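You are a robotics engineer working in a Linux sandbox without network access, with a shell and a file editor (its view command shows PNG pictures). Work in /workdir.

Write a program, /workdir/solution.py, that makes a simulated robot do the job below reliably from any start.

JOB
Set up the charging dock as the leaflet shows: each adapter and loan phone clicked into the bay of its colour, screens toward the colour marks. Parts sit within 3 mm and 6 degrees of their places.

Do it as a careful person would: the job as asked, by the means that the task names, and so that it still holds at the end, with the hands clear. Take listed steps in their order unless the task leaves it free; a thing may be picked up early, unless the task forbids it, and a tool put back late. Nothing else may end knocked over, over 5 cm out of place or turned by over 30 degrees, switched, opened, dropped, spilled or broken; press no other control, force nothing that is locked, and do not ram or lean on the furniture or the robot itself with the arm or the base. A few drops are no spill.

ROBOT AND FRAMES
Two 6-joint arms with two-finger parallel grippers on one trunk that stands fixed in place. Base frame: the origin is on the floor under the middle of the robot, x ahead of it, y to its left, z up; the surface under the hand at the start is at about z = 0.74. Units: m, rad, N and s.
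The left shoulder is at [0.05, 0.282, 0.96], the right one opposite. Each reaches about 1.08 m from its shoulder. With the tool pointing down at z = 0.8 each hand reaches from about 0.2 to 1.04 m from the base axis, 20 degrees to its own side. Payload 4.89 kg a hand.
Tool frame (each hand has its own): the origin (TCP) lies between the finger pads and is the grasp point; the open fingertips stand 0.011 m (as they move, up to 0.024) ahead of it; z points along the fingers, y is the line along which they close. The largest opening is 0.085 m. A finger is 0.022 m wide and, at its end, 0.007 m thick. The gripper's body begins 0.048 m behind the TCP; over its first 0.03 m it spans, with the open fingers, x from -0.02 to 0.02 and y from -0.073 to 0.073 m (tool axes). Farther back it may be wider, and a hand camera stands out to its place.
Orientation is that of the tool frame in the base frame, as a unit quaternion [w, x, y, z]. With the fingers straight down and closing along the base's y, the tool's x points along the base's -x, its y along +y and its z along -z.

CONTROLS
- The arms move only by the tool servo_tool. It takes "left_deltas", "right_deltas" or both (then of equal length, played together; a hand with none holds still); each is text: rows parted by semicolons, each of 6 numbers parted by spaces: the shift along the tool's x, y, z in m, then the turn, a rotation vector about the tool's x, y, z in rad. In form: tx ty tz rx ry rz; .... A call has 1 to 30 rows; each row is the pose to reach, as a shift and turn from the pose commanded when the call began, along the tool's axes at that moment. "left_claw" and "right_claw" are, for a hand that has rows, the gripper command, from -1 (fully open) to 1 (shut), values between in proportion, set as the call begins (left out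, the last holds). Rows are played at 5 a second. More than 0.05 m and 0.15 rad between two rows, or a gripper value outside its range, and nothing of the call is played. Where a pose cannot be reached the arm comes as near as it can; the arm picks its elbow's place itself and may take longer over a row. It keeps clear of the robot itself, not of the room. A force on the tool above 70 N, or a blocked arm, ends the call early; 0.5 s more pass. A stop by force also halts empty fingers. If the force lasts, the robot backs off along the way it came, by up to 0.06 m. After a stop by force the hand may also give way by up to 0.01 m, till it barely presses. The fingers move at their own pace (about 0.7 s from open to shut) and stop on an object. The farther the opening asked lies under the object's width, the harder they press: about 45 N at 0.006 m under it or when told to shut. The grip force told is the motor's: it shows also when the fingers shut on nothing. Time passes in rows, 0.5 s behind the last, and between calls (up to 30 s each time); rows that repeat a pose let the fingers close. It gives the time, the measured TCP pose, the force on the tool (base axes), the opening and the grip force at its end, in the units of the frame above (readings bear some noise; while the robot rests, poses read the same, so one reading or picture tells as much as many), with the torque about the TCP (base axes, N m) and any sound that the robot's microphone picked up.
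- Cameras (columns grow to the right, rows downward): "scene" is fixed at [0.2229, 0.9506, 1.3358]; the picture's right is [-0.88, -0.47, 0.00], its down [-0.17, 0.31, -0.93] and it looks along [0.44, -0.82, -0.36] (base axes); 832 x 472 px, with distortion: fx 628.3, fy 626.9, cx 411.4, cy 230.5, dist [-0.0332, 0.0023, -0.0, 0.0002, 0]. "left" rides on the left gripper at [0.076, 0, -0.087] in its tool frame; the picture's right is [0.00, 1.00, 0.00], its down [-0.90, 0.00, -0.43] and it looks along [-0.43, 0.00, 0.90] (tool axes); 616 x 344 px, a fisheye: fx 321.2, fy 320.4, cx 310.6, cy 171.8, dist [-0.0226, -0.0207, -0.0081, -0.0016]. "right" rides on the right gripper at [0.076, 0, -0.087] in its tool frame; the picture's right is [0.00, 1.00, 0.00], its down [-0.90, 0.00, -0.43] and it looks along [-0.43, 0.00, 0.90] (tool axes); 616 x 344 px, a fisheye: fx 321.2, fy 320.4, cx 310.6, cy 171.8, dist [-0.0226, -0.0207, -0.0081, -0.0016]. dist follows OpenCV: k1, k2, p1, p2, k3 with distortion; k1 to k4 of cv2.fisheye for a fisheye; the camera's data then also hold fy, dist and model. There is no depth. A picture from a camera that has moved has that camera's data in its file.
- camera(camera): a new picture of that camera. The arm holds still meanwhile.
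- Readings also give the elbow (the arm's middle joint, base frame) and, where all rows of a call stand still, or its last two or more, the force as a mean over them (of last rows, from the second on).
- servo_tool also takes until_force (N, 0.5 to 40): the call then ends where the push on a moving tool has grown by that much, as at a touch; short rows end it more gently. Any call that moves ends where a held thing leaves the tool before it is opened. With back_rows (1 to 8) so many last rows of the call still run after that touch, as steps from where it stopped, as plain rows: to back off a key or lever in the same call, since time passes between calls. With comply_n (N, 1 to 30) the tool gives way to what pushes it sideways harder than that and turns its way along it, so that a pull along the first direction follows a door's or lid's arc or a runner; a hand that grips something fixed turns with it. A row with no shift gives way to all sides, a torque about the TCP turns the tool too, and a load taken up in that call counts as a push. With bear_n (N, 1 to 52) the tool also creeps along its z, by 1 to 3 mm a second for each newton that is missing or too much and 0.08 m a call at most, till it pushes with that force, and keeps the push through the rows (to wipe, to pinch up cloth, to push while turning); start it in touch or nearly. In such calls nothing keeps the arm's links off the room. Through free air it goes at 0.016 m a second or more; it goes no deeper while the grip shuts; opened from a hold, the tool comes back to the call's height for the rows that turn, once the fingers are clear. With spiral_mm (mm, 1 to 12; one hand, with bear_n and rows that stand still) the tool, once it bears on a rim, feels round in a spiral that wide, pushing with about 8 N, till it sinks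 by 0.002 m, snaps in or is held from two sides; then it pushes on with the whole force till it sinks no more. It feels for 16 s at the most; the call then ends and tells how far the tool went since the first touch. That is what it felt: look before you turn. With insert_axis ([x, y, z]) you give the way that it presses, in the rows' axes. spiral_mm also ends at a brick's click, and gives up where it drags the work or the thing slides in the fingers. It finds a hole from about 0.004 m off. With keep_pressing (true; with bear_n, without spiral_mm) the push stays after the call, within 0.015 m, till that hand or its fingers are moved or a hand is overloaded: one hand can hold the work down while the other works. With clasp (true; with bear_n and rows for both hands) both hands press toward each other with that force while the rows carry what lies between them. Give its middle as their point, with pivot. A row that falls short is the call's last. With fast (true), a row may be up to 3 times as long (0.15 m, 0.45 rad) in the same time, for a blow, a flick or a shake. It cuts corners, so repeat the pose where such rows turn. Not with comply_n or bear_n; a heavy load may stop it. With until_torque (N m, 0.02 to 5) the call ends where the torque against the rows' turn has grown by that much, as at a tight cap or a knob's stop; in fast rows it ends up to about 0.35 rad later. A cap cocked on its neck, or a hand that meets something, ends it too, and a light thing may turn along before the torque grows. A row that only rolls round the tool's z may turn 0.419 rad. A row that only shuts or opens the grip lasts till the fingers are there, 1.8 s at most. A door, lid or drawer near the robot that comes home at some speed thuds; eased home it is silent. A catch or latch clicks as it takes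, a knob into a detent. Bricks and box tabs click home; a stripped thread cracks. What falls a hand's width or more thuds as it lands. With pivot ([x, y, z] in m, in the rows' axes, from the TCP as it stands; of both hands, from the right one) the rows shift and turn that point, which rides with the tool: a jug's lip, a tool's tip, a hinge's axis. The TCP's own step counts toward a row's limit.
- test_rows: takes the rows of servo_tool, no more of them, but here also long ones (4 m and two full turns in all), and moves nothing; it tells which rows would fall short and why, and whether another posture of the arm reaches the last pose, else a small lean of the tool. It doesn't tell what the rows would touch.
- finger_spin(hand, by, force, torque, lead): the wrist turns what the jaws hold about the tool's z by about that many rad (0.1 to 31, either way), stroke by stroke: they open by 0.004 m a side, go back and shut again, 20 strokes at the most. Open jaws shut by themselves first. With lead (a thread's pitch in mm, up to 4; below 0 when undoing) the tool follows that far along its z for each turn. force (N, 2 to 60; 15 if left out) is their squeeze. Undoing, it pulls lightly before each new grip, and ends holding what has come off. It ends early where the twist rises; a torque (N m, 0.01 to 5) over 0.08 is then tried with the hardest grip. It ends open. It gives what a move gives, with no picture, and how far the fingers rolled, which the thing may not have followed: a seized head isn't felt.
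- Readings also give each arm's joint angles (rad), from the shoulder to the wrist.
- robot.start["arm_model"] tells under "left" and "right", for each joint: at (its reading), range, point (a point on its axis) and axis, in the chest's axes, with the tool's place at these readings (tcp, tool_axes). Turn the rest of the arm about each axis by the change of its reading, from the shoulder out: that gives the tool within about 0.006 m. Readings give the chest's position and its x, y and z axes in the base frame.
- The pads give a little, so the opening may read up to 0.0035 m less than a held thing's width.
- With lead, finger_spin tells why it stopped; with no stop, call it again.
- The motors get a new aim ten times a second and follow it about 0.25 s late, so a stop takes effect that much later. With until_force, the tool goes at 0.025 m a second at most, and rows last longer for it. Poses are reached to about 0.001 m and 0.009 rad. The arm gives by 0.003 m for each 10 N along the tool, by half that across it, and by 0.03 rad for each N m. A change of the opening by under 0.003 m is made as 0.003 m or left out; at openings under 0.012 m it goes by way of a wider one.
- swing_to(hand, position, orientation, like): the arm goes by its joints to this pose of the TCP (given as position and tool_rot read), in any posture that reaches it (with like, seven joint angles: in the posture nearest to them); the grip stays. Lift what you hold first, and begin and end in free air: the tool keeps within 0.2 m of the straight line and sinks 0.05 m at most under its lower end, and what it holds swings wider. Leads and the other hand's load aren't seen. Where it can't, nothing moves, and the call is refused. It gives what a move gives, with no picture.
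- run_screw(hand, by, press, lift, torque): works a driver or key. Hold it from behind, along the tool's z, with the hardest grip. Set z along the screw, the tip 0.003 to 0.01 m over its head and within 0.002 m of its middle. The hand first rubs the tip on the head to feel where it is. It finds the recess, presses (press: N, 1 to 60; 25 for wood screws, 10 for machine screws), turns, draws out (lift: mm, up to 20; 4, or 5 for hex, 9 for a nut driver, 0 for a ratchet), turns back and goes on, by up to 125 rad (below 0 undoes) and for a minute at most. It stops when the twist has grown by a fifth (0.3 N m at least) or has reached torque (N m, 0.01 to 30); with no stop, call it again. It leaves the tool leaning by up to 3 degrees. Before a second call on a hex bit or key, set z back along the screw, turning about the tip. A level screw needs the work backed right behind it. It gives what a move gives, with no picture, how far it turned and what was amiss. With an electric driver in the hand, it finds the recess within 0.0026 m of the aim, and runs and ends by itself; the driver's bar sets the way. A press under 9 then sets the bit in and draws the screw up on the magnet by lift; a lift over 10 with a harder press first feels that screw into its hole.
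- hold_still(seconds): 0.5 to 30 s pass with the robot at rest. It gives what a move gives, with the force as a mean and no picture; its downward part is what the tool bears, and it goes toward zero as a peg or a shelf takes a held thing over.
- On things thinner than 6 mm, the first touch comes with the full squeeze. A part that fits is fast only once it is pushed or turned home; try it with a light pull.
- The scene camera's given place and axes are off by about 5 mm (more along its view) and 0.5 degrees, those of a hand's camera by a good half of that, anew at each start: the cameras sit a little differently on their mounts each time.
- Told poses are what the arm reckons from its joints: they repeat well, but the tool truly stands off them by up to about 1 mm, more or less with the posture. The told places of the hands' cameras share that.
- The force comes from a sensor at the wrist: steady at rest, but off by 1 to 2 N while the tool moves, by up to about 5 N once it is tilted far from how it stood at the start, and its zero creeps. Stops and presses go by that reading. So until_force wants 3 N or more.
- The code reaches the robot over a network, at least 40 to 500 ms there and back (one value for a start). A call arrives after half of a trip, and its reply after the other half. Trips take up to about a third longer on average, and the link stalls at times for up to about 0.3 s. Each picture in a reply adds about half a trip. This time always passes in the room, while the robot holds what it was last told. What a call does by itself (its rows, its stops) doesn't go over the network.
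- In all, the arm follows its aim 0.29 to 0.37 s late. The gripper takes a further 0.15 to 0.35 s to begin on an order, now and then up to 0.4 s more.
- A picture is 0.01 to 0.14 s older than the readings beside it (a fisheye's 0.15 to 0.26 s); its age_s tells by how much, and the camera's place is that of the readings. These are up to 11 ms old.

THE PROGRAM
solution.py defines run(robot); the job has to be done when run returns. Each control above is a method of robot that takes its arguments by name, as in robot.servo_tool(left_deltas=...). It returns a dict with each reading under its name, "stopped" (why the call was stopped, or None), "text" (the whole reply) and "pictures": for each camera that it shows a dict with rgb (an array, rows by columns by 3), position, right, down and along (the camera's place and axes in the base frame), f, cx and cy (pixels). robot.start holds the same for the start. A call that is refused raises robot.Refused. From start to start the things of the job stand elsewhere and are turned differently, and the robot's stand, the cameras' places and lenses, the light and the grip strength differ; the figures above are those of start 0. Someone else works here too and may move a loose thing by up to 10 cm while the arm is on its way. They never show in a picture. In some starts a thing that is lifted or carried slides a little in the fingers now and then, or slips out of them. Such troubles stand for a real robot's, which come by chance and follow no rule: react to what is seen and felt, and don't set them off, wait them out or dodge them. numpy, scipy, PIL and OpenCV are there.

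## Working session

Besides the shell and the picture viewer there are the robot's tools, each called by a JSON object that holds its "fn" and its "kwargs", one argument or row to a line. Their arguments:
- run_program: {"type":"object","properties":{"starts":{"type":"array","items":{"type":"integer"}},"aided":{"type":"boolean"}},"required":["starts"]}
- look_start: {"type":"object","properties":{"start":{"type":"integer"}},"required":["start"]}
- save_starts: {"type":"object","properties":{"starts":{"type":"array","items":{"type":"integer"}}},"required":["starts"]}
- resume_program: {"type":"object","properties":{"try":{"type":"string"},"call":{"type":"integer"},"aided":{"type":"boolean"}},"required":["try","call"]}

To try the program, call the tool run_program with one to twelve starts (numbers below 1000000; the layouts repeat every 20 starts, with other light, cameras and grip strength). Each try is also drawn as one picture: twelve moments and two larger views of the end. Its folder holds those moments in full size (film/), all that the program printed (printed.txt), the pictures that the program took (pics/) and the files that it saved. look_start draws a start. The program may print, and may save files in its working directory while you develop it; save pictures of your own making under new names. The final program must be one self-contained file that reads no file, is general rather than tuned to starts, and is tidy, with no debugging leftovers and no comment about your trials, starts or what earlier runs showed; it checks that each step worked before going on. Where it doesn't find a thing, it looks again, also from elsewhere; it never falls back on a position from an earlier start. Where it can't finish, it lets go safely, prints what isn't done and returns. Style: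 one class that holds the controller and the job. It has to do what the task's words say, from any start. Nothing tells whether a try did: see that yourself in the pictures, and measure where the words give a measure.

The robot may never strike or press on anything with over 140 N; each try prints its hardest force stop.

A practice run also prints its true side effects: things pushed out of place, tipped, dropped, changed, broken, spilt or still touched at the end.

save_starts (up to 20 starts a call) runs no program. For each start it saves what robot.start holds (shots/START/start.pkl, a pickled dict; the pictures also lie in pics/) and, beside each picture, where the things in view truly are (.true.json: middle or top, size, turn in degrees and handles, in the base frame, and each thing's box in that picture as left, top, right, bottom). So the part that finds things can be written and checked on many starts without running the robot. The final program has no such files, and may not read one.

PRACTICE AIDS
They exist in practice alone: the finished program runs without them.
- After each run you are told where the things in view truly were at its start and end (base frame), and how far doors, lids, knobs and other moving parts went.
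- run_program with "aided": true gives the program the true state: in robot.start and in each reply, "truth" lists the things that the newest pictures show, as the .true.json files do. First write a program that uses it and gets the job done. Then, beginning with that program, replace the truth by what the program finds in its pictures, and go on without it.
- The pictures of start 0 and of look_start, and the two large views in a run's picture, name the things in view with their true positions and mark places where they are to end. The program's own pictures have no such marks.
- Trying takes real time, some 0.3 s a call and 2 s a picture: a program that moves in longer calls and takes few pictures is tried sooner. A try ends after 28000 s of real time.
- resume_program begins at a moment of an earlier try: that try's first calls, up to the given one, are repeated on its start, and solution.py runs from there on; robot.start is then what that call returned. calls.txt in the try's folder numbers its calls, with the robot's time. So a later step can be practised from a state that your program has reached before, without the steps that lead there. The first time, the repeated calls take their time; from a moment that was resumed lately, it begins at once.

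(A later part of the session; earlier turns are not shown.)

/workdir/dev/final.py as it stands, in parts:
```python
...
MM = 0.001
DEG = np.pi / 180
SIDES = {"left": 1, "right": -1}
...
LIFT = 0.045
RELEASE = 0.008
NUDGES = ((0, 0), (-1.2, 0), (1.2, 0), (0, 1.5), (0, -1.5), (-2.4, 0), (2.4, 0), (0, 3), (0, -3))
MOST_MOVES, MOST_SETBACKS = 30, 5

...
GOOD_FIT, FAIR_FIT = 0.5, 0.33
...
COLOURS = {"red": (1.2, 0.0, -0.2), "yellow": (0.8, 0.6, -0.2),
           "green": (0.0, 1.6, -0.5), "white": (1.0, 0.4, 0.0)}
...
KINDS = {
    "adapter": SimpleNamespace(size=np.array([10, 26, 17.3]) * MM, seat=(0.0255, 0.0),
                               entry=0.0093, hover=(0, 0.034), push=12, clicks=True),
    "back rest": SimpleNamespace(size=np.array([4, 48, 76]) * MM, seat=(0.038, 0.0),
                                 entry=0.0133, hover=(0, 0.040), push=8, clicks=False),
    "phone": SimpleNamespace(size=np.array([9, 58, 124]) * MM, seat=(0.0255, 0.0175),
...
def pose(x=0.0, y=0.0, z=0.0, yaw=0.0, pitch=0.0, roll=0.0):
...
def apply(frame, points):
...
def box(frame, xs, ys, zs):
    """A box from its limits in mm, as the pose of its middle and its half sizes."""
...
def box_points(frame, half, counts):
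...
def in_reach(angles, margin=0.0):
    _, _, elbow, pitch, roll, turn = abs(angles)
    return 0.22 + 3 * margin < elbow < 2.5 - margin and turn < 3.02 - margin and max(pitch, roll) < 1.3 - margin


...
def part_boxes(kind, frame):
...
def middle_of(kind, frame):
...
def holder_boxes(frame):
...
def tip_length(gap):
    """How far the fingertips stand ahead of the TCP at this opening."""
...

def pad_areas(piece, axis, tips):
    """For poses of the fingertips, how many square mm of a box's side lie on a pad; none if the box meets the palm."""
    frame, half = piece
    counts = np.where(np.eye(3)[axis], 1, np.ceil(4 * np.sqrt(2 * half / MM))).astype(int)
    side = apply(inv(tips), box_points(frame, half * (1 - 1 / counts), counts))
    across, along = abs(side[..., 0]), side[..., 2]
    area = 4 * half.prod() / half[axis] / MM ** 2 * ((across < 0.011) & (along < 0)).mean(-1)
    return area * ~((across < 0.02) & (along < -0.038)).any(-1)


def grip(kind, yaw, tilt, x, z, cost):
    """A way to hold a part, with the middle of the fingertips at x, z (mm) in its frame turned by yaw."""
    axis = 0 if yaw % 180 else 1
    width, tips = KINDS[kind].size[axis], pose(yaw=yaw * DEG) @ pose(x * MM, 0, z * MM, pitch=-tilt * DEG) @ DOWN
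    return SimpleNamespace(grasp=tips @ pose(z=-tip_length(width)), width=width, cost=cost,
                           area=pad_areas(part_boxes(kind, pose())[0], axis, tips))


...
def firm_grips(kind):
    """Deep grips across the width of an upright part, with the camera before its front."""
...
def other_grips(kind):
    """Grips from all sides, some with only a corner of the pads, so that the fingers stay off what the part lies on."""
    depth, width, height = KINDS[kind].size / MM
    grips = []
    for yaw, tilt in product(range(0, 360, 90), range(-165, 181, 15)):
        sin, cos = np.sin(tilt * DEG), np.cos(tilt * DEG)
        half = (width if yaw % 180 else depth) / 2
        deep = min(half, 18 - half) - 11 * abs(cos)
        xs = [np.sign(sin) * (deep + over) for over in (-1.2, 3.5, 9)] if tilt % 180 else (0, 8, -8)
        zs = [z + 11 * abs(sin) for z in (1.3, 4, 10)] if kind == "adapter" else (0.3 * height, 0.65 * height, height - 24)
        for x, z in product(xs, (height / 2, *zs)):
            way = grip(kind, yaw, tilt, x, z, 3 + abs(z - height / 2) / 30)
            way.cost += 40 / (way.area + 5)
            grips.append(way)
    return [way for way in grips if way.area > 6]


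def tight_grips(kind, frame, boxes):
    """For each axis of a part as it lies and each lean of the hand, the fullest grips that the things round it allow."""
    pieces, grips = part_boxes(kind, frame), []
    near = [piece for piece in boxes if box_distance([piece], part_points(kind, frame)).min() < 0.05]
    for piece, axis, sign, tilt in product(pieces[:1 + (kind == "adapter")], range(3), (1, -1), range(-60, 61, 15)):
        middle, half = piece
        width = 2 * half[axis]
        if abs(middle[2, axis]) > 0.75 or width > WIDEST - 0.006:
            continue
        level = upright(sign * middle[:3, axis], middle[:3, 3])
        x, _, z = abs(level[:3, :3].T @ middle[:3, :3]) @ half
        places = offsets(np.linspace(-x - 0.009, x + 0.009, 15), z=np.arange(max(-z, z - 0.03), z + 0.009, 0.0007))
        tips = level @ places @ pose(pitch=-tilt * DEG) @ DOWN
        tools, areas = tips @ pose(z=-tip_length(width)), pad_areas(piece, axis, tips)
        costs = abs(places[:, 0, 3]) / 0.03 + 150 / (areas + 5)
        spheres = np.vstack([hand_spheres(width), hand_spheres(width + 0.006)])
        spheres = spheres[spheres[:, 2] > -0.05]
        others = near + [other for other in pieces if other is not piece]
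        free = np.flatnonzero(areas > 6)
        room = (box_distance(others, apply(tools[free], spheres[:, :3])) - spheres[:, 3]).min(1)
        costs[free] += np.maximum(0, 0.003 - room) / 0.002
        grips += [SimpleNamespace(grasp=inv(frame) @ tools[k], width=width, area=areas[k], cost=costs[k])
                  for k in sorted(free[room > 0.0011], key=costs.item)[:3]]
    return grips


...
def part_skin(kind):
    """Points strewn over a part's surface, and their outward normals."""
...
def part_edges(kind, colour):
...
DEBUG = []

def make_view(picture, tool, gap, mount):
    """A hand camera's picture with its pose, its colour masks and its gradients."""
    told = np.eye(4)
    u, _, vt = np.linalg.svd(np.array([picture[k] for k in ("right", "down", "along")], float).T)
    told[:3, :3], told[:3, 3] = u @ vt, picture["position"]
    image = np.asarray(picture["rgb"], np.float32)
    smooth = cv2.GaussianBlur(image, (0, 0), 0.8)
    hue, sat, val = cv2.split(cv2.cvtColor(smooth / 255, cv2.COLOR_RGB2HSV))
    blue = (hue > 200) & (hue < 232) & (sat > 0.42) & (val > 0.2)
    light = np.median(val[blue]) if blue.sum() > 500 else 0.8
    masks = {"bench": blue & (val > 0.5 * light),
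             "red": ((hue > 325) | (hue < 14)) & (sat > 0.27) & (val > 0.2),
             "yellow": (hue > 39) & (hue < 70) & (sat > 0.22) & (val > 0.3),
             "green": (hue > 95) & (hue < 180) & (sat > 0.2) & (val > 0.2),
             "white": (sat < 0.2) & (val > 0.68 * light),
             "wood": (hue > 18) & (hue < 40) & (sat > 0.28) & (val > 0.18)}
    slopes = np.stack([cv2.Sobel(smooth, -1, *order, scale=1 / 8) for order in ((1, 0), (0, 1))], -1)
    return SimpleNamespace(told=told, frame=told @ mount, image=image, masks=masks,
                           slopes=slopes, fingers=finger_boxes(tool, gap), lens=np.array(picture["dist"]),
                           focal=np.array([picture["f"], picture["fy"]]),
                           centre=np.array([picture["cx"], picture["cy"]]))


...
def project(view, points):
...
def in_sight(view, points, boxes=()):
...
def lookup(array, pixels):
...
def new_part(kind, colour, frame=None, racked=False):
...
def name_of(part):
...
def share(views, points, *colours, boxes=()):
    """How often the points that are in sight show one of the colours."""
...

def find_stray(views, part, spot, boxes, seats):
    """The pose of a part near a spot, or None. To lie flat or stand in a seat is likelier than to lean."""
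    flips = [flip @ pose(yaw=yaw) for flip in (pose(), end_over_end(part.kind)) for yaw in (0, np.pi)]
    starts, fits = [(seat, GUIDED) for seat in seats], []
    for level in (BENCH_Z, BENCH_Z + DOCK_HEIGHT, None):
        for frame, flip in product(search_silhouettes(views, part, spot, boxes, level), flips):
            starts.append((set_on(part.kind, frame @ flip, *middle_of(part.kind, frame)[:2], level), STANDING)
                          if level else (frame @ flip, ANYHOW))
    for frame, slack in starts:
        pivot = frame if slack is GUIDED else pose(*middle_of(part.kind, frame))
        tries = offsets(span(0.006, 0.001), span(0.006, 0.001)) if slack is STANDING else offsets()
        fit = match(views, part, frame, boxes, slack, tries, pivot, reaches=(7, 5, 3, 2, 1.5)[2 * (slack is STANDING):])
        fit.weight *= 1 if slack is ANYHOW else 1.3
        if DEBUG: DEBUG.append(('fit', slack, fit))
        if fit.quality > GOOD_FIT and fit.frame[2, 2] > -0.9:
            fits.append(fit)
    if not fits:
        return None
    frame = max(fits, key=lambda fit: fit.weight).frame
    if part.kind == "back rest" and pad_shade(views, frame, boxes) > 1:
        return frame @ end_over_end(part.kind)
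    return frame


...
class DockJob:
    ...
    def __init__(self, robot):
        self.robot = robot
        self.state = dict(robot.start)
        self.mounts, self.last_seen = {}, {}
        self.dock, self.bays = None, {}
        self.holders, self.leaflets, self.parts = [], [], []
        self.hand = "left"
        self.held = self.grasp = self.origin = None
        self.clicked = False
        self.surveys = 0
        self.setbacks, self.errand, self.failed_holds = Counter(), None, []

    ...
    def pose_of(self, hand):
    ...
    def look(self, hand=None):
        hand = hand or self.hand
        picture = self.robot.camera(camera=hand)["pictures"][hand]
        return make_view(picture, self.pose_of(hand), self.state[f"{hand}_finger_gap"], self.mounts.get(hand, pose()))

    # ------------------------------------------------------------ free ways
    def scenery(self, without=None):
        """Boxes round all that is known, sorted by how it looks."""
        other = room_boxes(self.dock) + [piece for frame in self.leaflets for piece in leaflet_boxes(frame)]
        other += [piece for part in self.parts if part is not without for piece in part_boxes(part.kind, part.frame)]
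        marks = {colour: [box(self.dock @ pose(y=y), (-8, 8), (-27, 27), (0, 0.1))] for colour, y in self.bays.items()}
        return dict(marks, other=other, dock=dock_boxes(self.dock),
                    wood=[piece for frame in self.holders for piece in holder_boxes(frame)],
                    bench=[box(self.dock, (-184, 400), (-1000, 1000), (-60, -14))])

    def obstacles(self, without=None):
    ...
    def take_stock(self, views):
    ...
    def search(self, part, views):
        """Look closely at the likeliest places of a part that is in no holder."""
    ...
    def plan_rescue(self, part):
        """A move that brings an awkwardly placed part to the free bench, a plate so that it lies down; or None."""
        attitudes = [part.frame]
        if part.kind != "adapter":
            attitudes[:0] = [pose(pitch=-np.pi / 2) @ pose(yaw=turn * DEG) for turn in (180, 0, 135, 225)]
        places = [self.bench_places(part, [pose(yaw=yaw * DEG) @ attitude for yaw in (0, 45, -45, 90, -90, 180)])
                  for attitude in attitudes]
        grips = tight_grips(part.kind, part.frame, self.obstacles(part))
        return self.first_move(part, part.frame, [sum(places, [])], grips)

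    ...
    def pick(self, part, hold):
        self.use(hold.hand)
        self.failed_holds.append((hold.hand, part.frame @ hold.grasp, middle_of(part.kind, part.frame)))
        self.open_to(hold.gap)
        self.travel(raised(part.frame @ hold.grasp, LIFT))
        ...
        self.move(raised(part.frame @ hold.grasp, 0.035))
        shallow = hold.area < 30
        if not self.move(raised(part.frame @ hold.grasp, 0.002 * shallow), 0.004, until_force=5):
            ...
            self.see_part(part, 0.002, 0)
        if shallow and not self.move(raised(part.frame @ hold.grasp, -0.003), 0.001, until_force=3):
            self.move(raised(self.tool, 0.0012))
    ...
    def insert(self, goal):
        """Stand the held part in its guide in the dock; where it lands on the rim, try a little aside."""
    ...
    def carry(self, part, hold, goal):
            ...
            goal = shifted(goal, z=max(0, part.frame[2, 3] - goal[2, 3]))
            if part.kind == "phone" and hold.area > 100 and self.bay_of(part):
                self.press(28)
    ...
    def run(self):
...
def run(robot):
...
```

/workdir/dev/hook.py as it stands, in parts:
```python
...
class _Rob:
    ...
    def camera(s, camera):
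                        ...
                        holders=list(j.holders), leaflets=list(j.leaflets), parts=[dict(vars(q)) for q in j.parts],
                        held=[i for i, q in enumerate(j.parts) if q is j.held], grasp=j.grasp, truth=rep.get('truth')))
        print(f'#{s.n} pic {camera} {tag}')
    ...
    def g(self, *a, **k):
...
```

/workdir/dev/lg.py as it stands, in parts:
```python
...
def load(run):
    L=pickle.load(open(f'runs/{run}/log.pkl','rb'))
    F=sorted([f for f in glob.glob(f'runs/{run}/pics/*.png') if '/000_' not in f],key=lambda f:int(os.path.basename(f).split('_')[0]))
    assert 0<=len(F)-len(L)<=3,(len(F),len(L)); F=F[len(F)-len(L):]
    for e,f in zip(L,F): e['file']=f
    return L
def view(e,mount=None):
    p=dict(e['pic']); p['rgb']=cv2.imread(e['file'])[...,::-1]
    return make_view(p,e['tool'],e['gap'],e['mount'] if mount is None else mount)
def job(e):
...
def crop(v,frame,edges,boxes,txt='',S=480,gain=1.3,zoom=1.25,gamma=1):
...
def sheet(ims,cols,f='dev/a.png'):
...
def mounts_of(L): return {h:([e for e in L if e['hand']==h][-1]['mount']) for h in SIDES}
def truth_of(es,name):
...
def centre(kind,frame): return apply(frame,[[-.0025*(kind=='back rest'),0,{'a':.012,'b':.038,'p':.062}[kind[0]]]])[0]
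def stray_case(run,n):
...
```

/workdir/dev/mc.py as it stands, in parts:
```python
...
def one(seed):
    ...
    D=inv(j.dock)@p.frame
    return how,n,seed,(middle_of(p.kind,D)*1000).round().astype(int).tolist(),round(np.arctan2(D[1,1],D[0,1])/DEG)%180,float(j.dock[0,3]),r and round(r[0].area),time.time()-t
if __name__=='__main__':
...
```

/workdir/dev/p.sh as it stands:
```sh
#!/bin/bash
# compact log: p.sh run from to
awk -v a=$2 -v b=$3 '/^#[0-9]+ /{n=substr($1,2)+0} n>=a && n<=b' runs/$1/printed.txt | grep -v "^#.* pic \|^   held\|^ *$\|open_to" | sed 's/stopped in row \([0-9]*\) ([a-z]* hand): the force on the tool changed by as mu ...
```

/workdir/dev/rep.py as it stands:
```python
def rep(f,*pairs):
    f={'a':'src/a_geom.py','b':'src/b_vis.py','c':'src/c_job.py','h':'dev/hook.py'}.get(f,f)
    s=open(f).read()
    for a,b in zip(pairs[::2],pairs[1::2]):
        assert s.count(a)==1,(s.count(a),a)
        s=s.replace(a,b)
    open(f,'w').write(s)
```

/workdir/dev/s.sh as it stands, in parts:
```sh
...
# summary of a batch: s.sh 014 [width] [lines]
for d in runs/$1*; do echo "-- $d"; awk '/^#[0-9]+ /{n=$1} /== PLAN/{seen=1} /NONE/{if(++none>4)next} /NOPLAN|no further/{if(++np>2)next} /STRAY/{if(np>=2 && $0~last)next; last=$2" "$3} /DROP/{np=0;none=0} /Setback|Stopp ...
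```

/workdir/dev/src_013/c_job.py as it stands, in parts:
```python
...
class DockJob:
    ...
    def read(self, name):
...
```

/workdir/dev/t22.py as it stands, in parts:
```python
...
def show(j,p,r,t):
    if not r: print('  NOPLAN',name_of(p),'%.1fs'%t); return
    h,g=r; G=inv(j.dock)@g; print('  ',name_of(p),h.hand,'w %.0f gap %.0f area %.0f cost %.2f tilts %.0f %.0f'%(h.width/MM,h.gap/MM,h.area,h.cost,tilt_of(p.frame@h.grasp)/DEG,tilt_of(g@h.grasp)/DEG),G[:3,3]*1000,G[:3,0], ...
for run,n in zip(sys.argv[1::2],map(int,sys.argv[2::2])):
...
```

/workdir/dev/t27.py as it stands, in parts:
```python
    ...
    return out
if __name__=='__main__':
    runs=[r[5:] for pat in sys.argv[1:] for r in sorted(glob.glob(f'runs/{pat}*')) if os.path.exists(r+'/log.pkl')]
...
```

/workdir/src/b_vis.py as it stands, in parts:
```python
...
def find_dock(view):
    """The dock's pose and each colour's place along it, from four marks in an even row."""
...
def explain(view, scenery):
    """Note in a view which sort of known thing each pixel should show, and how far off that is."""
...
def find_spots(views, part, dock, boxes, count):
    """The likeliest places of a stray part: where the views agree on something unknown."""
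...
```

```bash
cd /workdir && python - <<'E'
import pickle
s=pickle.load(open('shots/0/start.pkl','rb'))
m=s['arm_model']['right']; print(m['at'],m['range'])
E
cat >> dev/t27.py <<'E'
    for r in R:
        if (r[3] and r[4][r[2]]<.2) or (not r[3] and r[4][r[2]]>.2): print(r[:4],np.array(list(r[4].values())))
E
export OMP_NUM_THREADS=1; python dev/t27.py 013 014 015 016 019 020 | tail -n +5; dev/p.sh 016_start11 689 712 | grep -v "travel\|see_dock" | cut -c1-130; dev/p.sh 016_start6 466 490 | grep -v "travel\|see_dock" | cut -c1-130
```

```text
[-0.00419, 0.15272, 0.0, 1.70623, 1.85912, 1.57097, -0.00419] [[-2.96706, 2.96706], [-1.65806, 1.95477], [0.0, 0.0], [0.03491, 2.86234], [-1.15192, 4.76475], [-2.96706, 2.96706], [-3.05433, 3.05433]]
('016_start1', 240, 'green', np.False_) [0.   0.   0.87 0.  ]
('016_start13', 299, 'yellow', np.False_) [0.   0.9  0.   0.01]
('016_start13', 868, 'yellow', np.False_) [0.   0.83 0.   0.01]
('019_start15', 52, 'yellow', np.True_) [0.   0.07 0.   0.05]
('020_start15', 52, 'yellow', np.True_) [0.   0.09 0.   0.04]
('020_start17', 227, 'yellow', np.True_) [0.   0.   0.53 0.01]
   see_part back rest [ 0.  -1.1  0.3 -0.6  0.  -0. ] q 0.59 TRUE [1.2 0.8 0.7] 90/90
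#692 pick r  [0.8609, -0.3354, 0.8] [-0.8, -1.3, 0.2] 0.0601   
#693 pick r {'uf': 5} [0.8611, -0.3355, 0.7666] [-0.4, -1.6, 1.3] 0.0601   
   see_part back rest [ 0.  -0.2  0.1 -0.3  0.  -0. ] q 0.55 TRUE [1.2 0.9 0.7] 90/90
#695 pick r {'uf': 3} [0.8605, -0.3353, 0.7612] [-0.5, -1.9, 0.8] 0.0601   
#696 pick r  [0.8604, -0.3354, 0.7621] [-0.7, -1.5, -0.1] 0.0601   
#697 pick r {'right_claw': 1.0} [0.8605, -0.3356, 0.7633] [-0.7, -1.0, 2.7] 0.048   
#698 pick r {'uf': 15} [0.8605, -0.3352, 0.8074] [0.3, -1.3, -1.0] 0.048   TRUE [0.6 0.5 0.6] 90/90
   see_held back rest [ 3.3  0.1  0.3  0.6 -1.7  0. ] [0.49 0.7 ]
   see_held back rest [-0.6  0.  -0.6 -0.1  0.7  0.1] [0.48 0.6 ]
   see_held back rest [-0.2 -0.2 -0.   0.  -0.  -0.1] [0.66 0.66]
#707 insert r {'uf': 6} [0.8531, -0.2321, 0.8232] [-3.6, -0.2, 0.6] 0.048   TRUE [0.2 0.7 0.2] 2/0
   see_held back rest [-0.1  0.1 -0.  -0.   0.   0. ] [0.63 0.64]
#709 insert r {'uf': 6} [0.853, -0.232, 0.8194] [-3.4, -0.6, 0.2] 0.048   TRUE [0.4 0.3 0. ] 2/0
#710 insert r {'uf': 8} [0.8522, -0.2322, 0.8035] [-3.4, 0.0, 1.7] 0.048 STOP16TRUE [ 0.2  0.5 -0.2] 2/0
#712 release r  [0.8525, -0.2313, 0.8477] [-4.0, -0.2, 1.0] 0.0568   
   see_part back rest [-0.  -0.8 -0.2 -0.3 -0.   0. ] q 0.94 TRUE [0.2 1.6 0.5] 90/90
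#468 pick l  [0.7939, -0.1014, 0.8068] [0.4, -0.4, -1.5] 0.06   
#469 pick l {'uf': 5} [0.7998, -0.0974, 0.7745] [0.4, -0.6, -1.6] 0.06   
   see_part back rest [-0.   0.1  0.2  0.2  0.  -0. ] q 0.85 TRUE [0.3 1.4 0.5] 90/90
#471 pick l {'uf': 3} [0.8005, -0.0971, 0.7697] [0.8, -0.9, 1.0] 0.06   
#472 pick l  [0.8005, -0.0971, 0.7698] [0.7, -0.7, -0.9] 0.06   
#473 pick l {'left_claw': 1.0} [0.8012, -0.0972, 0.7722] [0.4, 1.5, 3.1] 0.0481   
#474 pick l {'uf': 15} [0.7924, -0.1027, 0.8132] [0.5, -0.4, -2.2] 0.0481   TRUE [ 0.3 -0.7  1.3] 91/90
   see_held back rest [ 3.4 -0.2 -0.8 -0.3 -3.7 -0. ] [0.38 0.73]
   see_held back rest [-4.5  0.4 -1.1 -0.1  6.3 -0. ] [0.42 0.46]
   see_held back rest [ 0.1  0.2  0.  -0.   0.  -0.1] [0.65 0.71]
#483 insert l {'uf': 6} [0.8552, 0.1424, 0.8254] [-1.0, 0.0, -1.5] 0.0481   TRUE [-0.9  2.4 -0.1] 178/0
   see_held back rest [ 0.1 -0.1  0.   0.   0.  -0. ] [0.64 0.72]
#485 insert l {'uf': 6} [0.8551, 0.143, 0.821] [-0.4, -0.4, -1.5] 0.0481   TRUE [-0.7  1.6  0.4] 178/0
#486 insert l {'uf': 8} [0.855, 0.1433, 0.8201] [-0.5, -0.4, -0.2] 0.0481 STOP6  TRUE [-0.7  1.4  0.1] 178/0
#487 insert l  [0.8553, 0.1432, 0.8317] [-0.7, 0.1, -1.9] 0.0481   TRUE [-0.9  1.5 -0.3] 178/0
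   see_held back rest [-0.1 -0.2  0.  -0.   0.   0. ] [0.67 0.62]
#489 insert l {'uf': 6} [0.8545, 0.1428, 0.8258] [-0.6, -0.7, -1.8] 0.0481   TRUE [-0.1  1.4  0.6] 177/0
   see_held back rest [ 0.1 -0.1  0.  -0.   0.   0. ] [0.58 0.74]
```

```bash
cd /workdir && python - <<'E'
import sys; sys.path.insert(0,'dev')
from lg import *
j,V,p,spot,es=stray_case('020_start15',52); ims=[]
for v in V:
    B=j.obstacles()+part_boxes(p.kind,p.frame); P=apply(p.frame,part_skin(p.kind)[0]); P=P[in_sight(v,P,B)]
    hsv=cv2.cvtColor(lookup(v.image,project(v,P))[None]/255,cv2.COLOR_RGB2HSV)[0] if len(P) else np.zeros((1,3)); print(len(P),np.percentile(hsv,[25,50,75],axis=0).T.ravel())
    w=cv2.cvtColor(v.image/255,cv2.COLOR_RGB2HSV); m=v.shows['wood']&v.masks['wood']; m2=v.shows['yellow']
    print('  wood',m.sum() and np.percentile(w[m],[10,50,90],axis=0).T.ravel(),'mark',m2.sum() and np.median(w[m2],0))
    ims.append(crop(v,p.frame,part_edges(p.kind,p.colour)[::9],B,S=300,gain=1,zoom=5))
sheet(ims,3)
E
```

```text
122 [36.92 39.2  40.65  0.39  0.47  0.64  0.3   0.43  0.6 ]
  wood [22.5  27.39 29.41  0.33  0.51  0.63  0.22  0.31  0.5 ] mark 0
130 [32.25 36.38 39.35  0.21  0.41  0.61  0.45  0.51  0.59]
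  wood [25.71 27.8  29.58  0.43  0.5   0.62  0.24  0.39  0.62] mark 0
131 [34.72 37.18 38.28  0.32  0.64  0.69  0.46  0.51  0.63]
  wood [24.73 28.42 30.    0.47  0.59  0.67  0.2   0.27  0.31] mark 0
```

View /workdir/dev/a.png

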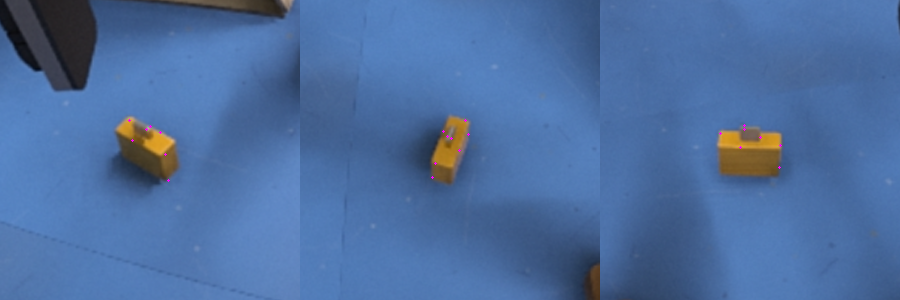

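```bash
cd /workdir && cat > dev/t28.py <<'E'
from lg import *
import multiprocessing as mp
def H(px): return cv2.cvtColor(np.array(px,np.float32).reshape(1,-1,3)/255,cv2.COLOR_RGB2HSV)[0]
def do(run):
    L=load(run); first=[i for i,e in enumerate(L) if 'pick' in e['tag']][0]; j=job(L[first]); M=mounts_of(L); out=[]
    for h in SIDES:
        W,Y,K,B=[],[np.zeros((0,3))],[],[]
        for e in L[1:first]:
            if e['hand']!=h: continue
            v=view(e,M[h]); im=cv2.GaussianBlur(v.image,(0,0),.8); O=j.obstacles()
            get=lambda P:lookup(im,project(v,P[in_sight(v,P,O)]))
            for f in j.holders: W.append(get(np.vstack([box_points(a,b*(.8,.8,1),(9,9,2)) for a,b in holder_boxes(f)])))
            for p in j.parts:
                if name_of(p)=='yellow adapter': Y.append(get(apply(p.frame,part_skin(p.kind)[0])))
            K.append(get(box_points(*box(j.dock@pose(y=j.bays['white']),(-4,4),(-20,20),(.2,.2)),(3,9,1)))); B.append(np.median(im[v.masks['bench']],0))
        W,Y=np.vstack(W),np.vstack(Y); k=np.median(np.vstack(K),0); g=k.mean()/k
        def hue(X,q):
            x=H(X) if len(X) else np.zeros((0,3)); x=x[(x[:,1]>.35)&(x[:,0]<80)&(x[:,2]>.3)]; return np.percentile(x[:,0],q).round() if len(x)>20 else np.zeros(len(q))
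        out.append(f"{h[0]} w{hue(W,[50,97])} y{hue(Y,[10,50])} wb w{hue(W*g,[97])} y{hue(Y*g,[10])} {k.round()}".replace('.',''))
    return run[9:]+' '+' | '.join(out)
if __name__=='__main__':
    R={int(r.split('start')[1]):r[5:] for r in sorted(glob.glob('runs/01[3-69]*')+glob.glob('runs/02*')) if os.path.exists(r+'/log.pkl')}
    print('\n'.join(mp.Pool(2).map(do,[R[k] for k in sorted(R)],1)))
E
export OMP_NUM_THREADS=1; python dev/t28.py
```

```text
0 l w[34 38] y[44 45] wb w[0] y[0] [nan nan nan] | r w[31 35] y[40 42] wb w[0] y[0] [nan nan nan]
1 l w[34 40] y[43 45] wb w[0] y[0] [nan nan nan] | r w[33 38] y[42 44] wb w[0] y[0] [nan nan nan]
2 l w[34 41] y[43 45] wb w[0] y[0] [nan nan nan] | r w[33 40] y[42 43] wb w[0] y[0] [nan nan nan]
3 l w[33 36] y[43 44] wb w[0] y[0] [nan nan nan] | r w[33 37] y[42 44] wb w[0] y[0] [nan nan nan]
4 l w[30 39] y[39 42] wb w[0] y[0] [nan nan nan] | r w[34 37] y[43 44] wb w[0] y[0] [nan nan nan]
5 l w[35 39] y[45 46] wb w[0] y[0] [nan nan nan] | r w[33 38] y[41 42] wb w[0] y[0] [nan nan nan]
6 l w[30 35] y[38 41] wb w[0] y[0] [nan nan nan] | r w[30 34] y[38 41] wb w[0] y[0] [nan nan nan]
7 l w[33 37] y[41 44] wb w[0] y[0] [nan nan nan] | r w[32 37] y[39 42] wb w[0] y[0] [nan nan nan]
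8 l w[32 35] y[42 44] wb w[0] y[0] [nan nan nan] | r w[32 38] y[42 44] wb w[0] y[0] [nan nan nan]
9 l w[32 36] y[41 44] wb w[0] y[0] [nan nan nan] | r w[34 38] y[43 45] wb w[0] y[0] [nan nan nan]
10 l w[33 38] y[41 44] wb w[0] y[0] [nan nan nan] | r w[33 36] y[41 43] wb w[0] y[0] [nan nan nan]
11 l w[34 42] y[43 45] wb w[0] y[0] [nan nan nan] | r w[32 35] y[42 44] wb w[0] y[0] [nan nan nan]
12 l w[35 39] y[44 47] wb w[0] y[0] [nan nan nan] | r w[32 37] y[41 44] wb w[0] y[0] [nan nan nan]
13 l w[31 35] y[40 42] wb w[0] y[0] [nan nan nan] | r w[33 37] y[43 44] wb w[0] y[0] [nan nan nan]
14 l w[34 38] y[43 44] wb w[0] y[0] [nan nan nan] | r w[33 36] y[41 43] wb w[0] y[0] [nan nan nan]
15 l w[28 32] y[33 37] wb w[0] y[0] [nan nan nan] | r w[30 35] y[37 38] wb w[0] y[0] [nan nan nan]
16 l w[33 38] y[41 43] wb w[0] y[0] [nan nan nan] | r w[33 38] y[43 44] wb w[0] y[0] [nan nan nan]
17 l w[33 39] y[44 45] wb w[0] y[0] [nan nan nan] | r w[32 36] y[40 43] wb w[0] y[0] [nan nan nan]
18 l w[31 36] y[39 42] wb w[0] y[0] [nan nan nan] | r w[33 36] y[41 43] wb w[0] y[0] [nan nan nan]
numpy/_core/fromnumeric.py:3860: RuntimeWarning: Mean of empty slice.
  return _methods._mean(a, axis=axis, dtype=dtype,
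numpy/_core/_methods.py:136: RuntimeWarning: invalid value encountered in divide
  ret = um.true_divide(
numpy/_core/fromnumeric.py:3860: RuntimeWarning: Mean of empty slice.
  return _methods._mean(a, axis=axis, dtype=dtype,
numpy/_core/_methods.py:136: RuntimeWarning: invalid value encountered in divide
  ret = um.true_divide(
```

```bash
cd /workdir && python - <<'E'
s=open('dev/t28.py').read()
s=s.replace("k=np.median(np.vstack(K),0); g=k.mean()/k","k,n=white(cv2.imread(f'shots/{run[9:]}/pics/'+[f for f in os.listdir(f'shots/{run[9:]}/pics') if f.endswith(h+'.png')][0])[...,::-1]); g=k.mean()/k")
s=s.replace("""f"{h[0]} w{hue(W,[50,97])} y{hue(Y,[10,50])} wb w{hue(W*g,[97])} y{hue(Y*g,[10])} {k.round()}\"""","""f"y{hue(Y,[50])} wb w{hue(W*g,[50,90])} y{hue(Y*g,[10,50])} b{H(np.median(B,0)*g)[0,0]:.0f} {k.round()} {n//1000}\"""")
s=s.replace("def do(run):","""def white(im):
    im=cv2.blur(im.astype(np.float32),(5,5)); hi,lo=im.max(-1),im.min(-1); m=(lo>.72*hi)&(hi<250)&(hi>120)&(im[...,0]>.9*im[...,2])
    m&=hi>=np.median(hi[m])
    return np.median(im[m],0),m.sum()
def do(run):""")
open('dev/t28.py','w').write(s)
E
export OMP_NUM_THREADS=1; python dev/t28.py
```

```text
0 y[45] wb w[32 35] y[42 44] b216 [213 215 211] 10 | y[42] wb w[32 35] y[42 45] b217 [229 220 206] 7
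1 y[45] wb w[33 36] y[43 45] b216 [226 222 208] 13 | y[44] wb w[32 34] y[42 44] b217 [210 206 190] 5
2 y[45] wb w[34 36] y[43 45] b216 [216 214 204] 10 | y[43] wb w[33 36] y[42 44] b216 [228 224 216] 8
3 y[44] wb w[33 34] y[43 44] b217 [224 223 219] 16 | y[44] wb w[33 35] y[43 45] b217 [186 184 174] 5
4 y[42] wb w[32 35] y[41 44] b217 [218 214 215] 6 | y[44] wb w[31 33] y[40 42] b217 [191 195 186] 11
5 y[46] wb w[32 35] y[41 44] b216 [215 222 217] 13 | y[42] wb w[32 35] y[42 44] b217 [237 231 217] 15
6 y[41] wb w[31 34] y[41 43] b215 [234 225 216] 10 | y[41] wb w[31 34] y[40 43] b217 [209 203 197] 4
7 y[44] wb w[33 35] y[42 45] b216 [215 211 203] 14 | y[42] wb w[33 36] y[42 44] b217 [213 204 190] 32
8 y[44] wb w[33 35] y[43 45] b214 [223 220 216] 10 | y[44] wb w[31 33] y[41 43] b216 [189 189 183] 12
9 y[44] wb w[33 35] y[44 46] b216 [214 207 198] 11 | y[45] wb w[33 35] y[43 45] b217 [218 215 203] 27
10 y[44] wb w[33 35] y[42 45] b217 [203 198 185] 11 | y[43] wb w[32 34] y[42 44] b217 [203 199 186] 7
11 y[45] wb w[33 35] y[41 43] b216 [216 221 222] 6 | y[44] wb w[32 34] y[43 45] b217 [218 212 203] 10
12 y[47] wb w[33 36] y[43 46] b215 [227 228 220] 12 | y[44] wb w[32 35] y[42 44] b215 [191 187 177] 7
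13 y[42] wb w[32 35] y[43 45] b216 [193 183 169] 14 | y[44] wb w[32 34] y[43 45] b216 [215 210 191] 22
14 y[44] wb w[33 35] y[43 45] b217 [209 206 192] 20 | y[43] wb w[32 35] y[42 44] b217 [224 218 203] 25
15 y[37] wb w[32 34] y[40 43] b217 [225 201 180] 13 | y[38] wb w[31 33] y[40 41] b216 [193 184 175] 3
16 y[43] wb w[31 33] y[40 43] b215 [227 225 211] 11 | y[44] wb w[31 33] y[41 43] b215 [203 203 197] 14
17 y[45] wb w[32 35] y[43 45] b215 [203 203 200] 6 | y[43] wb w[33 35] y[42 44] b216 [206 200 189] 8
18 y[42] wb w[33 35] y[43 45] b216 [212 199 182] 14 | y[43] wb w[32 34] y[41 43] b216 [191 190 185] 10
```

```bash
cd /workdir && python - <<'E'
import sys,re; sys.path.insert(0,'dev')
from rep import rep
rep('b','''def make_view(picture, tool, gap, mount):
    """A hand camera's picture with its pose, its colour masks and its gradients."""
''','''def white_samples(picture):
    """The tints of some bright, nearly colourless pixels."""
    pixels = cv2.blur(np.asarray(picture["rgb"], np.float32), (5, 5))[::8, ::8].reshape(-1, 3)
    high, low = pixels.max(1), pixels.min(1)
    pixels = pixels[(low > 0.7 * high) & (high > 120) & (high < 250) & (pixels[:, 0] > 0.87 * pixels[:, 2])]
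    pixels = pixels[np.argsort(pixels.max(1))[len(pixels) // 2:]]
    return pixels / pixels.mean(1, keepdims=True)


def make_view(picture, tool, gap, mount, tint):
    """A hand camera's picture without its tint, with its pose, its colour masks and its gradients."""
''','image = np.asarray(picture["rgb"], np.float32)\n    smooth','image = np.asarray(picture["rgb"] / tint, np.float32)\n    smooth',
'(hue > 39) & (hue < 70)','(hue > 38) & (hue < 70)',
'''def find_stray(''','''def has_colour(views, part, frame, boxes):
    """Whether a part's narrow sides show its own colour more than any other."""
    points, normals = part_skin(part.kind)
    points, boxes = apply(frame, points[normals[:, 0] == 0]), boxes + part_boxes(part.kind, frame)
    shares = {colour: share(views, points, colour, boxes=boxes) for colour in COLOURS}
    if DEBUG: DEBUG.append(shares)
    return not part.colour or shares[part.colour] >= max(0.1, *shares.values())


def find_stray(''','''        if fit.quality > GOOD_FIT and fit.frame[2, 2] > -0.9:''','''        if fit.quality > GOOD_FIT and fit.frame[2, 2] > -0.9 and has_colour(views, part, fit.frame, boxes):''')
rep('c','''        return make_view(picture, self.pose_of(hand), self.state[f"{hand}_finger_gap"], self.mounts.get(hand, pose()))
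''','''        self.whites[hand] = np.vstack([self.whites[hand], white_samples(picture)])
        return make_view(picture, self.pose_of(hand), self.state[f"{hand}_finger_gap"],
                         self.mounts.get(hand, pose()), np.median(self.whites[hand], 0))
''','''        self.mounts, self.last_seen = {}, {}
''','''        self.mounts, self.last_seen = {}, {}
        self.whites = {hand: np.ones((1, 3)) for hand in SIDES}
''','(-8, 8), (-27, 27), (0, 0.1))]','(-8, 8), (-27, 27), (-0.7, 0.1))]',
'''[pose(pitch=-np.pi / 2) @ pose(yaw=turn * DEG) for turn in (180, 0, 135, 225)]''','''[pose(pitch=pitch * DEG) @ pose(yaw=turn * DEG)
                             for pitch, turn in ((90, 0), (29, 0), (90, 45), (90, -45), (-90, 0))]''',
'a plate so that it lies down; or None','a plate face up if it can; or None',
'shallow = hold.area < 30','shallow = hold.bite < 3.5','hold.grasp, -0.003), 0.001','hold.grasp, -0.006), 0.001','hold.area > 100','hold.bite > 9')
s=open('src/a_geom.py').read()
a=s.index('def pad_areas(');b=s.index('def grip(')
s=s[:a]+'''def bites(piece, axis, tips):
    """For poses of the fingertips, how many mm a box reaches in from the pads' rims; none if it meets the palm."""
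    frame, half = piece
    counts = np.where(np.eye(3)[axis], 1, np.ceil(6 * np.sqrt(2 * half / MM))).astype(int)
    side = apply(inv(tips), box_points(frame, half, counts)) / MM
    across, along = abs(side[..., 0]), -side[..., 2]
    return np.minimum(11 - across, along).max(-1) * ~((across < 20) & (along > 38)).any(-1)


'''+s[b:]
open('src/a_geom.py','w').write(s)
rep('a','area=pad_areas(part_boxes','bite=bites(part_boxes','''            way.cost += 40 / (way.area + 5)
            grips.append(way)
    return [way for way in grips if way.area > 6]
''','''            if way.bite > LEAST_BITE:
                way.cost += 12 / way.bite
                grips.append(way)
    return grips
''','x, z, 3 + abs(z','x, z, 2 + abs(z','''        tools, areas = tips @ pose(z=-tip_length(width)), pad_areas(piece, axis, tips)
        costs = abs(places[:, 0, 3]) / 0.03 + 150 / (areas + 5)
''','''        tools, depths = tips @ pose(z=-tip_length(width)), bites(piece, axis, tips)
        costs = abs(places[:, 0, 3]) / 0.03 + 12 / np.maximum(depths, LEAST_BITE) + (width < 0.004)
''','np.flatnonzero(areas > 6)','np.flatnonzero(depths > LEAST_BITE)','area=areas[k]','bite=depths[k]',
'RELEASE = 0.008\n','RELEASE = 0.008\nLEAST_BITE = 1.4\n','turn < 3.02 - margin and','turn < 3.05 - margin / 2 and')
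rep('h',"area %.0f cost","bite %.1f cost","h.area","h.bite","truth=rep.get('truth')))","truth=rep.get('truth'), tint=np.median(np.vstack([j.whites[camera], white_samples(rep['pictures'][camera])]), 0)))")
s=open('dev/lg.py').read()
s=s.replace("    for e,f in zip(L,F): e['file']=f\n","""    for e,f in zip(L,F): e['file']=f
    if 'tint' not in L[0]:
        T={h:np.median(np.vstack([white_samples({'rgb':cv2.imread(e['file'])[...,::-1]}) for e in [e for e in L if e['hand']==h][:8]]),0) for h in SIDES}
        for e in L: e['tint']=T[e['hand']]
""").replace("if mount is None else mount)","if mount is None else mount,e['tint'])")
open('dev/lg.py','w').write(s)
E
sed -i 's/h\.area/h.bite/; s/area %.0f/bite %.1f/' dev/t22.py dev/t14.py; sed -i 's/round(r\[0\].area)/round(r[0].bite,1)/; s/r\[6\]<20/r[6]<3.5/' dev/mc.py; sed -i 's/area \[0-9\]\[0-9\]? /bite [0-5]\\./' dev/s.sh
dev/build.sh 211
cat > dev/t27.py <<'E'
from lg import *
import multiprocessing as mp
def do(run):
    L=load(run); out=[]; DEBUG.append(0)
    for i,e in enumerate(L):
        if 'stray' in e and e['stray'][4] is not None and e['stray'][2]:
            k,kind,colour,spot,frame=e['stray']; j=job(e); V=[view(x) for x in L[i-k+1:i+1]]
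            T=truth_of(L[i-k+1:i+1],kind); d=min([norm(t['centre']-centre(kind,frame)) for t in T]+[1])
            has_colour(V,new_part(kind,colour),frame,j.obstacles())
            out.append((run,e['n'],colour,d<.01 and (run,e['n'])!=('020_start17',227),DEBUG[-1],kind))
    return out
if __name__=='__main__':
    runs=[r[5:] for pat in sys.argv[1:] for r in sorted(glob.glob(f'runs/{pat}*')) if os.path.exists(r+'/log.pkl')]
    A=sum(mp.Pool(2).map(do,runs,1),[])
    for kind,c in product(('adapter','phone'),COLOURS):
        R=[r for r in A if r[5]==kind]
        print(kind,c,'true',np.sort([r[4][c] for r in R if r[2]==c and r[3]])[:6],'false',np.sort([r[4][c] for r in R if r[2]==c and not r[3]])[-6:],'other',np.sort([r[4][c] for r in R if r[2]!=c and r[3]])[-4:])
E
export OMP_NUM_THREADS=1; python dev/t27.py 013 014 015 016 019 020; python -c "
import sys; sys.path.insert(0,'dev')
from final import *
for k in KINDS: print([round(float(g.bite),1) for g in firm_grips(k)], len(other_grips(k)))"
```

```text
1497 dev/final.py
adapter red true [0.32 0.35 0.39 0.45 0.47 0.47] false [] other [0. 0. 0. 0.]
adapter yellow true [0.43 0.48 0.49 0.49 0.49 0.52] false [0.   0.   0.   0.   0.   0.02] other [0. 0. 0. 0.]
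adapter green true [0.33 0.34 0.42 0.45 0.46 0.47] false [] other [0. 0. 0. 0.]
adapter white true [0.12 0.29 0.36 0.39 0.42 0.43] false [] other [0.08 0.09 0.1  0.1 ]
phone red true [0.35 0.36 0.41 0.44 0.51 0.67] false [] other [0.   0.   0.   0.02]
phone yellow true [0.42 0.43 0.69 0.74 0.8 ] false [] other [0.   0.   0.01 0.01]
phone green true [0.67 0.77] false [] other [0.   0.   0.   0.02]
phone white true [0.14 0.16 0.21 0.32 0.39 0.41] false [] other [0.07 0.07 0.1  0.13]
[9.5, 9.4, 8.6, 9.5, 9.4, 8.6] 1132
[10.8, 11.0, 11.0, 11.0, 10.9, 11.0, 10.8] 924
[10.7, 11.0, 11.0, 10.9, 11.0, 11.0, 10.9] 748
```

```bash
cd /workdir && python - <<'E'
import sys,re; sys.path.insert(0,'dev')
from rep import rep
s=open('src/b_vis.py').read()
a=s.index('def has_colour(');b=s.index('def find_stray(')
s=s[:a]+'''def colour_of(views, kind, frame, boxes):
    """The colour that a part's narrow sides show; white if they show no other."""
    points, normals = part_skin(kind)
    points, boxes = apply(frame, points[normals[:, 0] == 0]), boxes + part_boxes(kind, frame)
    return max(COLOURS, key=lambda colour: 0.1 if colour == "white" else share(views, points, colour, boxes=boxes))


'''+s[b:]
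open('src/b_vis.py','w').write(s)
rep('b','''        if fit.quality > GOOD_FIT and fit.frame[2, 2] > -0.9 and has_colour(views, part, fit.frame, boxes):
            fits.append(fit)
''','''        if fit.quality > GOOD_FIT and fit.frame[2, 2] > -0.9:
            fits.append(fit)
    fits = [fit for fit in fits if part.colour in (None, colour_of(views, part.kind, fit.frame, boxes))]
''')
E
dev/build.sh 211
cat > dev/t29.py <<'E'
# first survey offline
from lg import *
import multiprocessing as mp
def do(run):
    L=load(run); first=[i for i,e in enumerate(L) if 'pick' in e['tag']][0]; j=job(L[first]); M=mounts_of(L); old=j.parts; j.parts=[]
    e=dict(L[0]); e['tint']=np.median(white_samples({'rgb':cv2.imread(e['file'])[...,::-1]}),0)
    ok=find_dock(view(e)) is not None
    V=[view(e,M[e['hand']]) for e in L[:first] if e['tag'][-1]=='scan'][:8]; DEBUG[:]=[0]; j.take_stock(V)
    q={k:min([(round(d[1],2),round(d[2],2)) for d in DEBUG[1:] if any(d[0] is p for p in j.parts) and d[0].kind==k]) for k in ('phone','back rest')}
    for v in V: explain(v,j.scenery())
    d=[round(norm(next(find_spots(V,p,j.dock,j.obstacles(),1))-middle_of(p.kind,p.frame))*1000) for p in old if p.kind=='adapter']
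    return f"{run[9:]}:{int(ok)} {len(j.holders)} {len(j.parts)} q{q['phone'][0]:.2f},{q['back rest'][0]:.2f} d{max(d)}"
if __name__=='__main__':
    R={int(r.split('start')[1]):r[5:] for pat in sys.argv[1:] for r in sorted(glob.glob(f'runs/{pat}*')) if os.path.exists(r+'/log.pkl')}
    print(' | '.join(mp.Pool(2).map(do,[R[k] for k in sorted(R)],1)))
E
export OMP_NUM_THREADS=1; python dev/t29.py 013 014 015 016 019 020; python dev/t22.py 020_start8 611 020_start17 424 020_start17 55
```

```text
1496 dev/final.py
0:1 2 8 q0.69,0.66 d6 | 1:1 2 8 q0.60,0.60 d6 | 2:1 2 8 q0.65,0.62 d6 | 3:1 2 8 q0.80,0.75 d5 | 4:1 2 8 q0.83,0.64 d5 | 5:1 2 8 q0.79,0.66 d5 | 6:1 2 8 q0.82,0.79 d6 | 7:1 2 8 q0.61,0.84 d5 | 8:1 2 8 q0.85,0.76 d5 | 9:1 2 8 q0.82,0.70 d6 | 10:1 2 8 q0.62,0.67 d5 | 11:1 2 8 q0.71,0.69 d6 | 12:1 2 8 q0.73,0.70 d5 | 13:1 2 8 q0.79,0.70 d6 | 14:1 2 8 q0.86,0.78 d5 | 15:1 2 8 q0.69,0.61 d5 | 16:1 2 8 q0.58,0.78 d5 | 17:1 2 8 q0.57,0.77 d6 | 18:1 2 8 q0.71,0.81 d5
020_start8 611
   back rest right w 48 gap 60 bite 5.0 cost 7.14 tilts 45 45 [  38. -132.    0.] [-1.  0.  0.] [-0. -0.  1.] 1.3s
  holds 186
   back rest right w 48 gap 60 bite 4.0 cost 3.48 tilts 0 0 [-62.    -0.03  -7.01] [ 0. -0.  1.] [-1.  0.  0.] 1.3sTraceback (most recent call last):
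  File "/workdir/dev/t22.py", line 6, in <module>
    j,V,p,spot,es=stray_case(run,n); print(run,n)
                  ~~~~~~~~~~^^^^^^^
  File "/workdir/dev/lg.py", line 46, in stray_case
    L=load(run); i=[i for i,e in enumerate(L) if e['n']==n][0]; e=L[i]; k,kind,colour,spot,frame=e['stray']
                                                                                                 ~^^^^^^^^^
KeyError: 'stray'
```

```bash
cd /workdir && cat dev/t20.py; export OMP_NUM_THREADS=1; python dev/t14.py 020_start8 | cut -c1-130 | grep -v DROPPED | head -50
```

```text
from lg import *
import final
# all first-spot stray searches after the first survey: refit
ims=[]
for run in sorted(sum([glob.glob(f'runs/{a}*') for a in sys.argv[2:]],[])):
    L=load(run[5:]); first=[e for e in L if 'pick' in e['tag']][0]['n']; done=[]
    for e in L:
        if 'stray' not in e or e['n']<first or e['stray'][1][0] not in sys.argv[1]: continue
        k,kind,colour,spot,F0=e['stray']
        j,V,p,spot,es=stray_case(run[5:],e['n'])
        T=[x for x in truth_of(es,kind) if not any(norm(centre(kind,q.frame)-x['centre'])<.006 for q in j.parts if q.kind==kind)]
        t=min(T,key=lambda x:norm(x['centre']-spot),default=None)
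        if not t or norm(t['centre']-spot)>.06 or t['centre'] in done: continue
        done.append(t['centre']); t0=time.time()
        seats=[s@pose(z=.002,yaw=u) for u in (0,np.pi) for b in j.empty_bays(kind) if norm((s:=j.seat(kind,b))[:2,3]-spot[:2])<.04]
        F=find_stray(V,p,spot,j.obstacles(),seats)
        print(run[5:],e['n'],name_of(p),'NONE' if F is None else f"{((t['centre']-centre(kind,F))*1000).round(1)} tilt {t['tilt']}/{np.arccos(np.clip(F[2,2],-1,1))/DEG:.0f} yaw {t['yaw']:.0f}/{np.arctan2(-F[1,1],-F[0,1])/DEG:.0f} q {match(V,p,F,j.obstacles(),GRIPPED).quality:.2f}"+(' shade %.2f'%pad_shade(V,F,j.obstacles()) if kind[0]=='b' else ''),'%.0fs'%(time.time()-t0),flush=True)
[789.42 -50.95 753.99  -0.07  -0.01   0.03]
   red adapter right w 26 gap 38 bite 9.5 cost 0.51 tilts 0 0  0.3s
   yellow adapter left w 26 gap 38 bite 9.5 cost 0.54 tilts 0 0  0.1s
   green adapter right w 26 gap 38 bite 6.4 cost 7.57 tilts 60 30 VIA [-75.  -0. -14.   0.   0.  -0.] 0.9s
   green adapter right w 26 gap 38 bite 9.5 cost 0.48 tilts 0 0  0.1s
   green adapter right w 26 gap 38 bite 4.6 cost 7.80 tilts 45 45 VIA [-75.  -0. -14.   0.  -0. 180.] 1.3s
   green adapter right w 26 gap 38 bite 9.5 cost 0.73 tilts 0 0  0.1s
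   green adapter right w 26 gap 38 bite 6.4 cost 7.77 tilts 60 30 VIA [-75.  -0. -14.   0.   0.  -0.] 1.2s
   green adapter right w 26 gap 38 bite 9.5 cost 0.48 tilts 0 0  0.1s
   green adapter right w 26 gap 38 bite 8.8 cost 4.60 tilts 0 0 VIA [ -68.    5.   -9.  107.   34. -107.] 3.1s
   green adapter right w 26 gap 38 bite 6.4 cost 7.77 tilts 60 30 VIA [-75.  -0. -14.   0.   0.  -0.] 1.4s
   green adapter right w 26 gap 38 bite 9.5 cost 0.48 tilts 0 0  0.1s
   green adapter right w 26 gap 38 bite 6.4 cost 7.65 tilts 60 30 VIA [-75.  -0. -14.   0.   0.  -0.] 1.3s
   green adapter right w 26 gap 38 bite 9.5 cost 0.48 tilts 0 0  0.1s
   green adapter left w 26 gap 38 bite 4.7 cost 7.29 tilts 30 60 VIA [-75.  -0. -14.   0.   0.  -0.] 1.3s
   green adapter right w 26 gap 38 bite 9.5 cost 0.48 tilts 0 0  0.1s
--
   green adapter right w 26 gap 38 bite 9.5 cost 0.68 tilts 0 0  0.1s
   white adapter right w 26 gap 38 bite 9.5 cost 0.80 tilts 0 0  0.1s
   back rest right w 48 gap 60 bite 10.8 cost 0.19 tilts 1 0  0.3s
   back rest right w 48 gap 60 bite 11.0 cost 0.53 tilts 11 10  0.1s
   back rest right w 48 gap 60 bite 5.0 cost 6.76 tilts 45 45 VIA [ 38. -44.   0.  -0.  -0. 180.] 1.0s
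   back rest right w 48 gap 60 bite 10.8 cost 0.70 tilts 0 0  0.0s
   back rest right w 48 gap 60 bite 2.0 cost 11.88 tilts 60 30  1.2s
   back rest right w 48 gap 60 bite 2.0 cost 12.05 tilts 60 30  1.2s
   back rest right w 48 gap 60 bite 2.0 cost 12.04 tilts 60 30  1.3s
   back rest right w 48 gap 60 bite 5.0 cost 6.94 tilts 45 45 VIA [ 38. -44.   0.  -0.  -0. 180.] 0.9s
   back rest right w 48 gap 60 bite 10.8 cost 0.70 tilts 0 0  0.0s
   back rest right w 48 gap 60 bite 5.2 cost 7.27 tilts 45 45 VIA [ 38. -44.   0.  -0.  -0. 180.] 1.1s
   back rest right w 48 gap 60 bite 10.8 cost 0.70 tilts 0 0  0.0s
--
   back rest right w 48 gap 60 bite 11.0 cost 0.53 tilts 11 10  0.0s
   back rest right w 48 gap 60 bite 11.0 cost 0.87 tilts 21 20  0.0s
   green phone right w 58 gap 70 bite 11.0 cost 1.10 tilts 10 10  0.3s
   red phone left w 58 gap 70 bite 10.7 cost 0.29 tilts 0 0  0.0s
   white phone right w 58 gap 70 bite 5.3 cost 6.72 tilts 45 45  1.3s
   white phone right w 58 gap 70 bite 5.3 cost 6.66 tilts 45 45 VIA [  26. -132.   18.   -0.   -0.  180.] 1.2s
   white phone right w 58 gap 70 bite 10.7 cost 0.62 tilts 0 0  0.0s
   white phone right w 58 gap 70 bite 7.8 cost 4.90 tilts 0 0 VIA [ -69.   36.   -9.  107.   34. -107.] 3.4s
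   white phone right w 58 gap 70 bite 5.3 cost 6.83 tilts 45 45  1.3s
   white phone right w 58 gap 70 bite 7.8 cost 4.00 tilts 0 0 VIA [-69.  36.  -9.  27. -87.  27.] 3.0s
   white phone right w 58 gap 70 bite 5.3 cost 6.83 tilts 45 45 VIA [  26. -132.   18.   -0.   -0.  180.] 1.2s
   white phone right w 58 gap 70 bite 10.7 cost 0.62 tilts 0 0  0.0s
   white phone right w 58 gap 70 bite 5.3 cost 6.86 tilts 45 45  1.1s
   white phone right w 58 gap 70 bite 5.3 cost 6.81 tilts 45 45  1.2s
--
   white phone left w 58 gap 70 bite 10.9 cost 1.27 tilts 30 30  0.0s
   yellow phone left w 58 gap 70 bite 10.7 cost 0.25 tilts 0 0  0.0s
```

```bash
cd /workdir && python - <<'E'
import sys,re; sys.path.insert(0,'dev')
from rep import rep
rep('c','(29, 0)','(15, 0)')
E
dev/build.sh 211; export OMP_NUM_THREADS=1; python dev/t22.py 020_start8 611; (python dev/t20.py abp 019 > dev/o1.txt & python dev/t20.py abp 020 > dev/o2.txt; wait); cat dev/o1.txt dev/o2.txt | python -c "
import sys,re,numpy as np
n=0
for l in sys.stdin:
    n+=1; m=re.search(r'\[(.*?)\] tilt (\d+)/(\d+)',l)
    if not m or np.abs(np.array(m[1].split(),float)).max()>2 or abs(int(m[2])-int(m[3]))>3: print(l,end='')
print(n)"
```

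```text
1496 dev/final.py
020_start8 611
   back rest right w 48 gap 60 bite 5.0 cost 7.14 tilts 45 45 [  38. -132.    0.] [-1.  0.  0.] [-0. -0.  1.] 1.7s
  holds 186
   back rest right w 48 gap 60 bite 4.0 cost 5.13 tilts 45 60 [-106.95    6.96  -13.47] [ 0.68 -0.68 -0.26] [ 0.18 -0.18  0.97] 1.3s
019_start17 206 green adapter [-0.1  1.8  1.6] tilt 37/41 yaw 82/-98 q 0.80 4s
020_start17 227 yellow adapter NONE 4s
62
```

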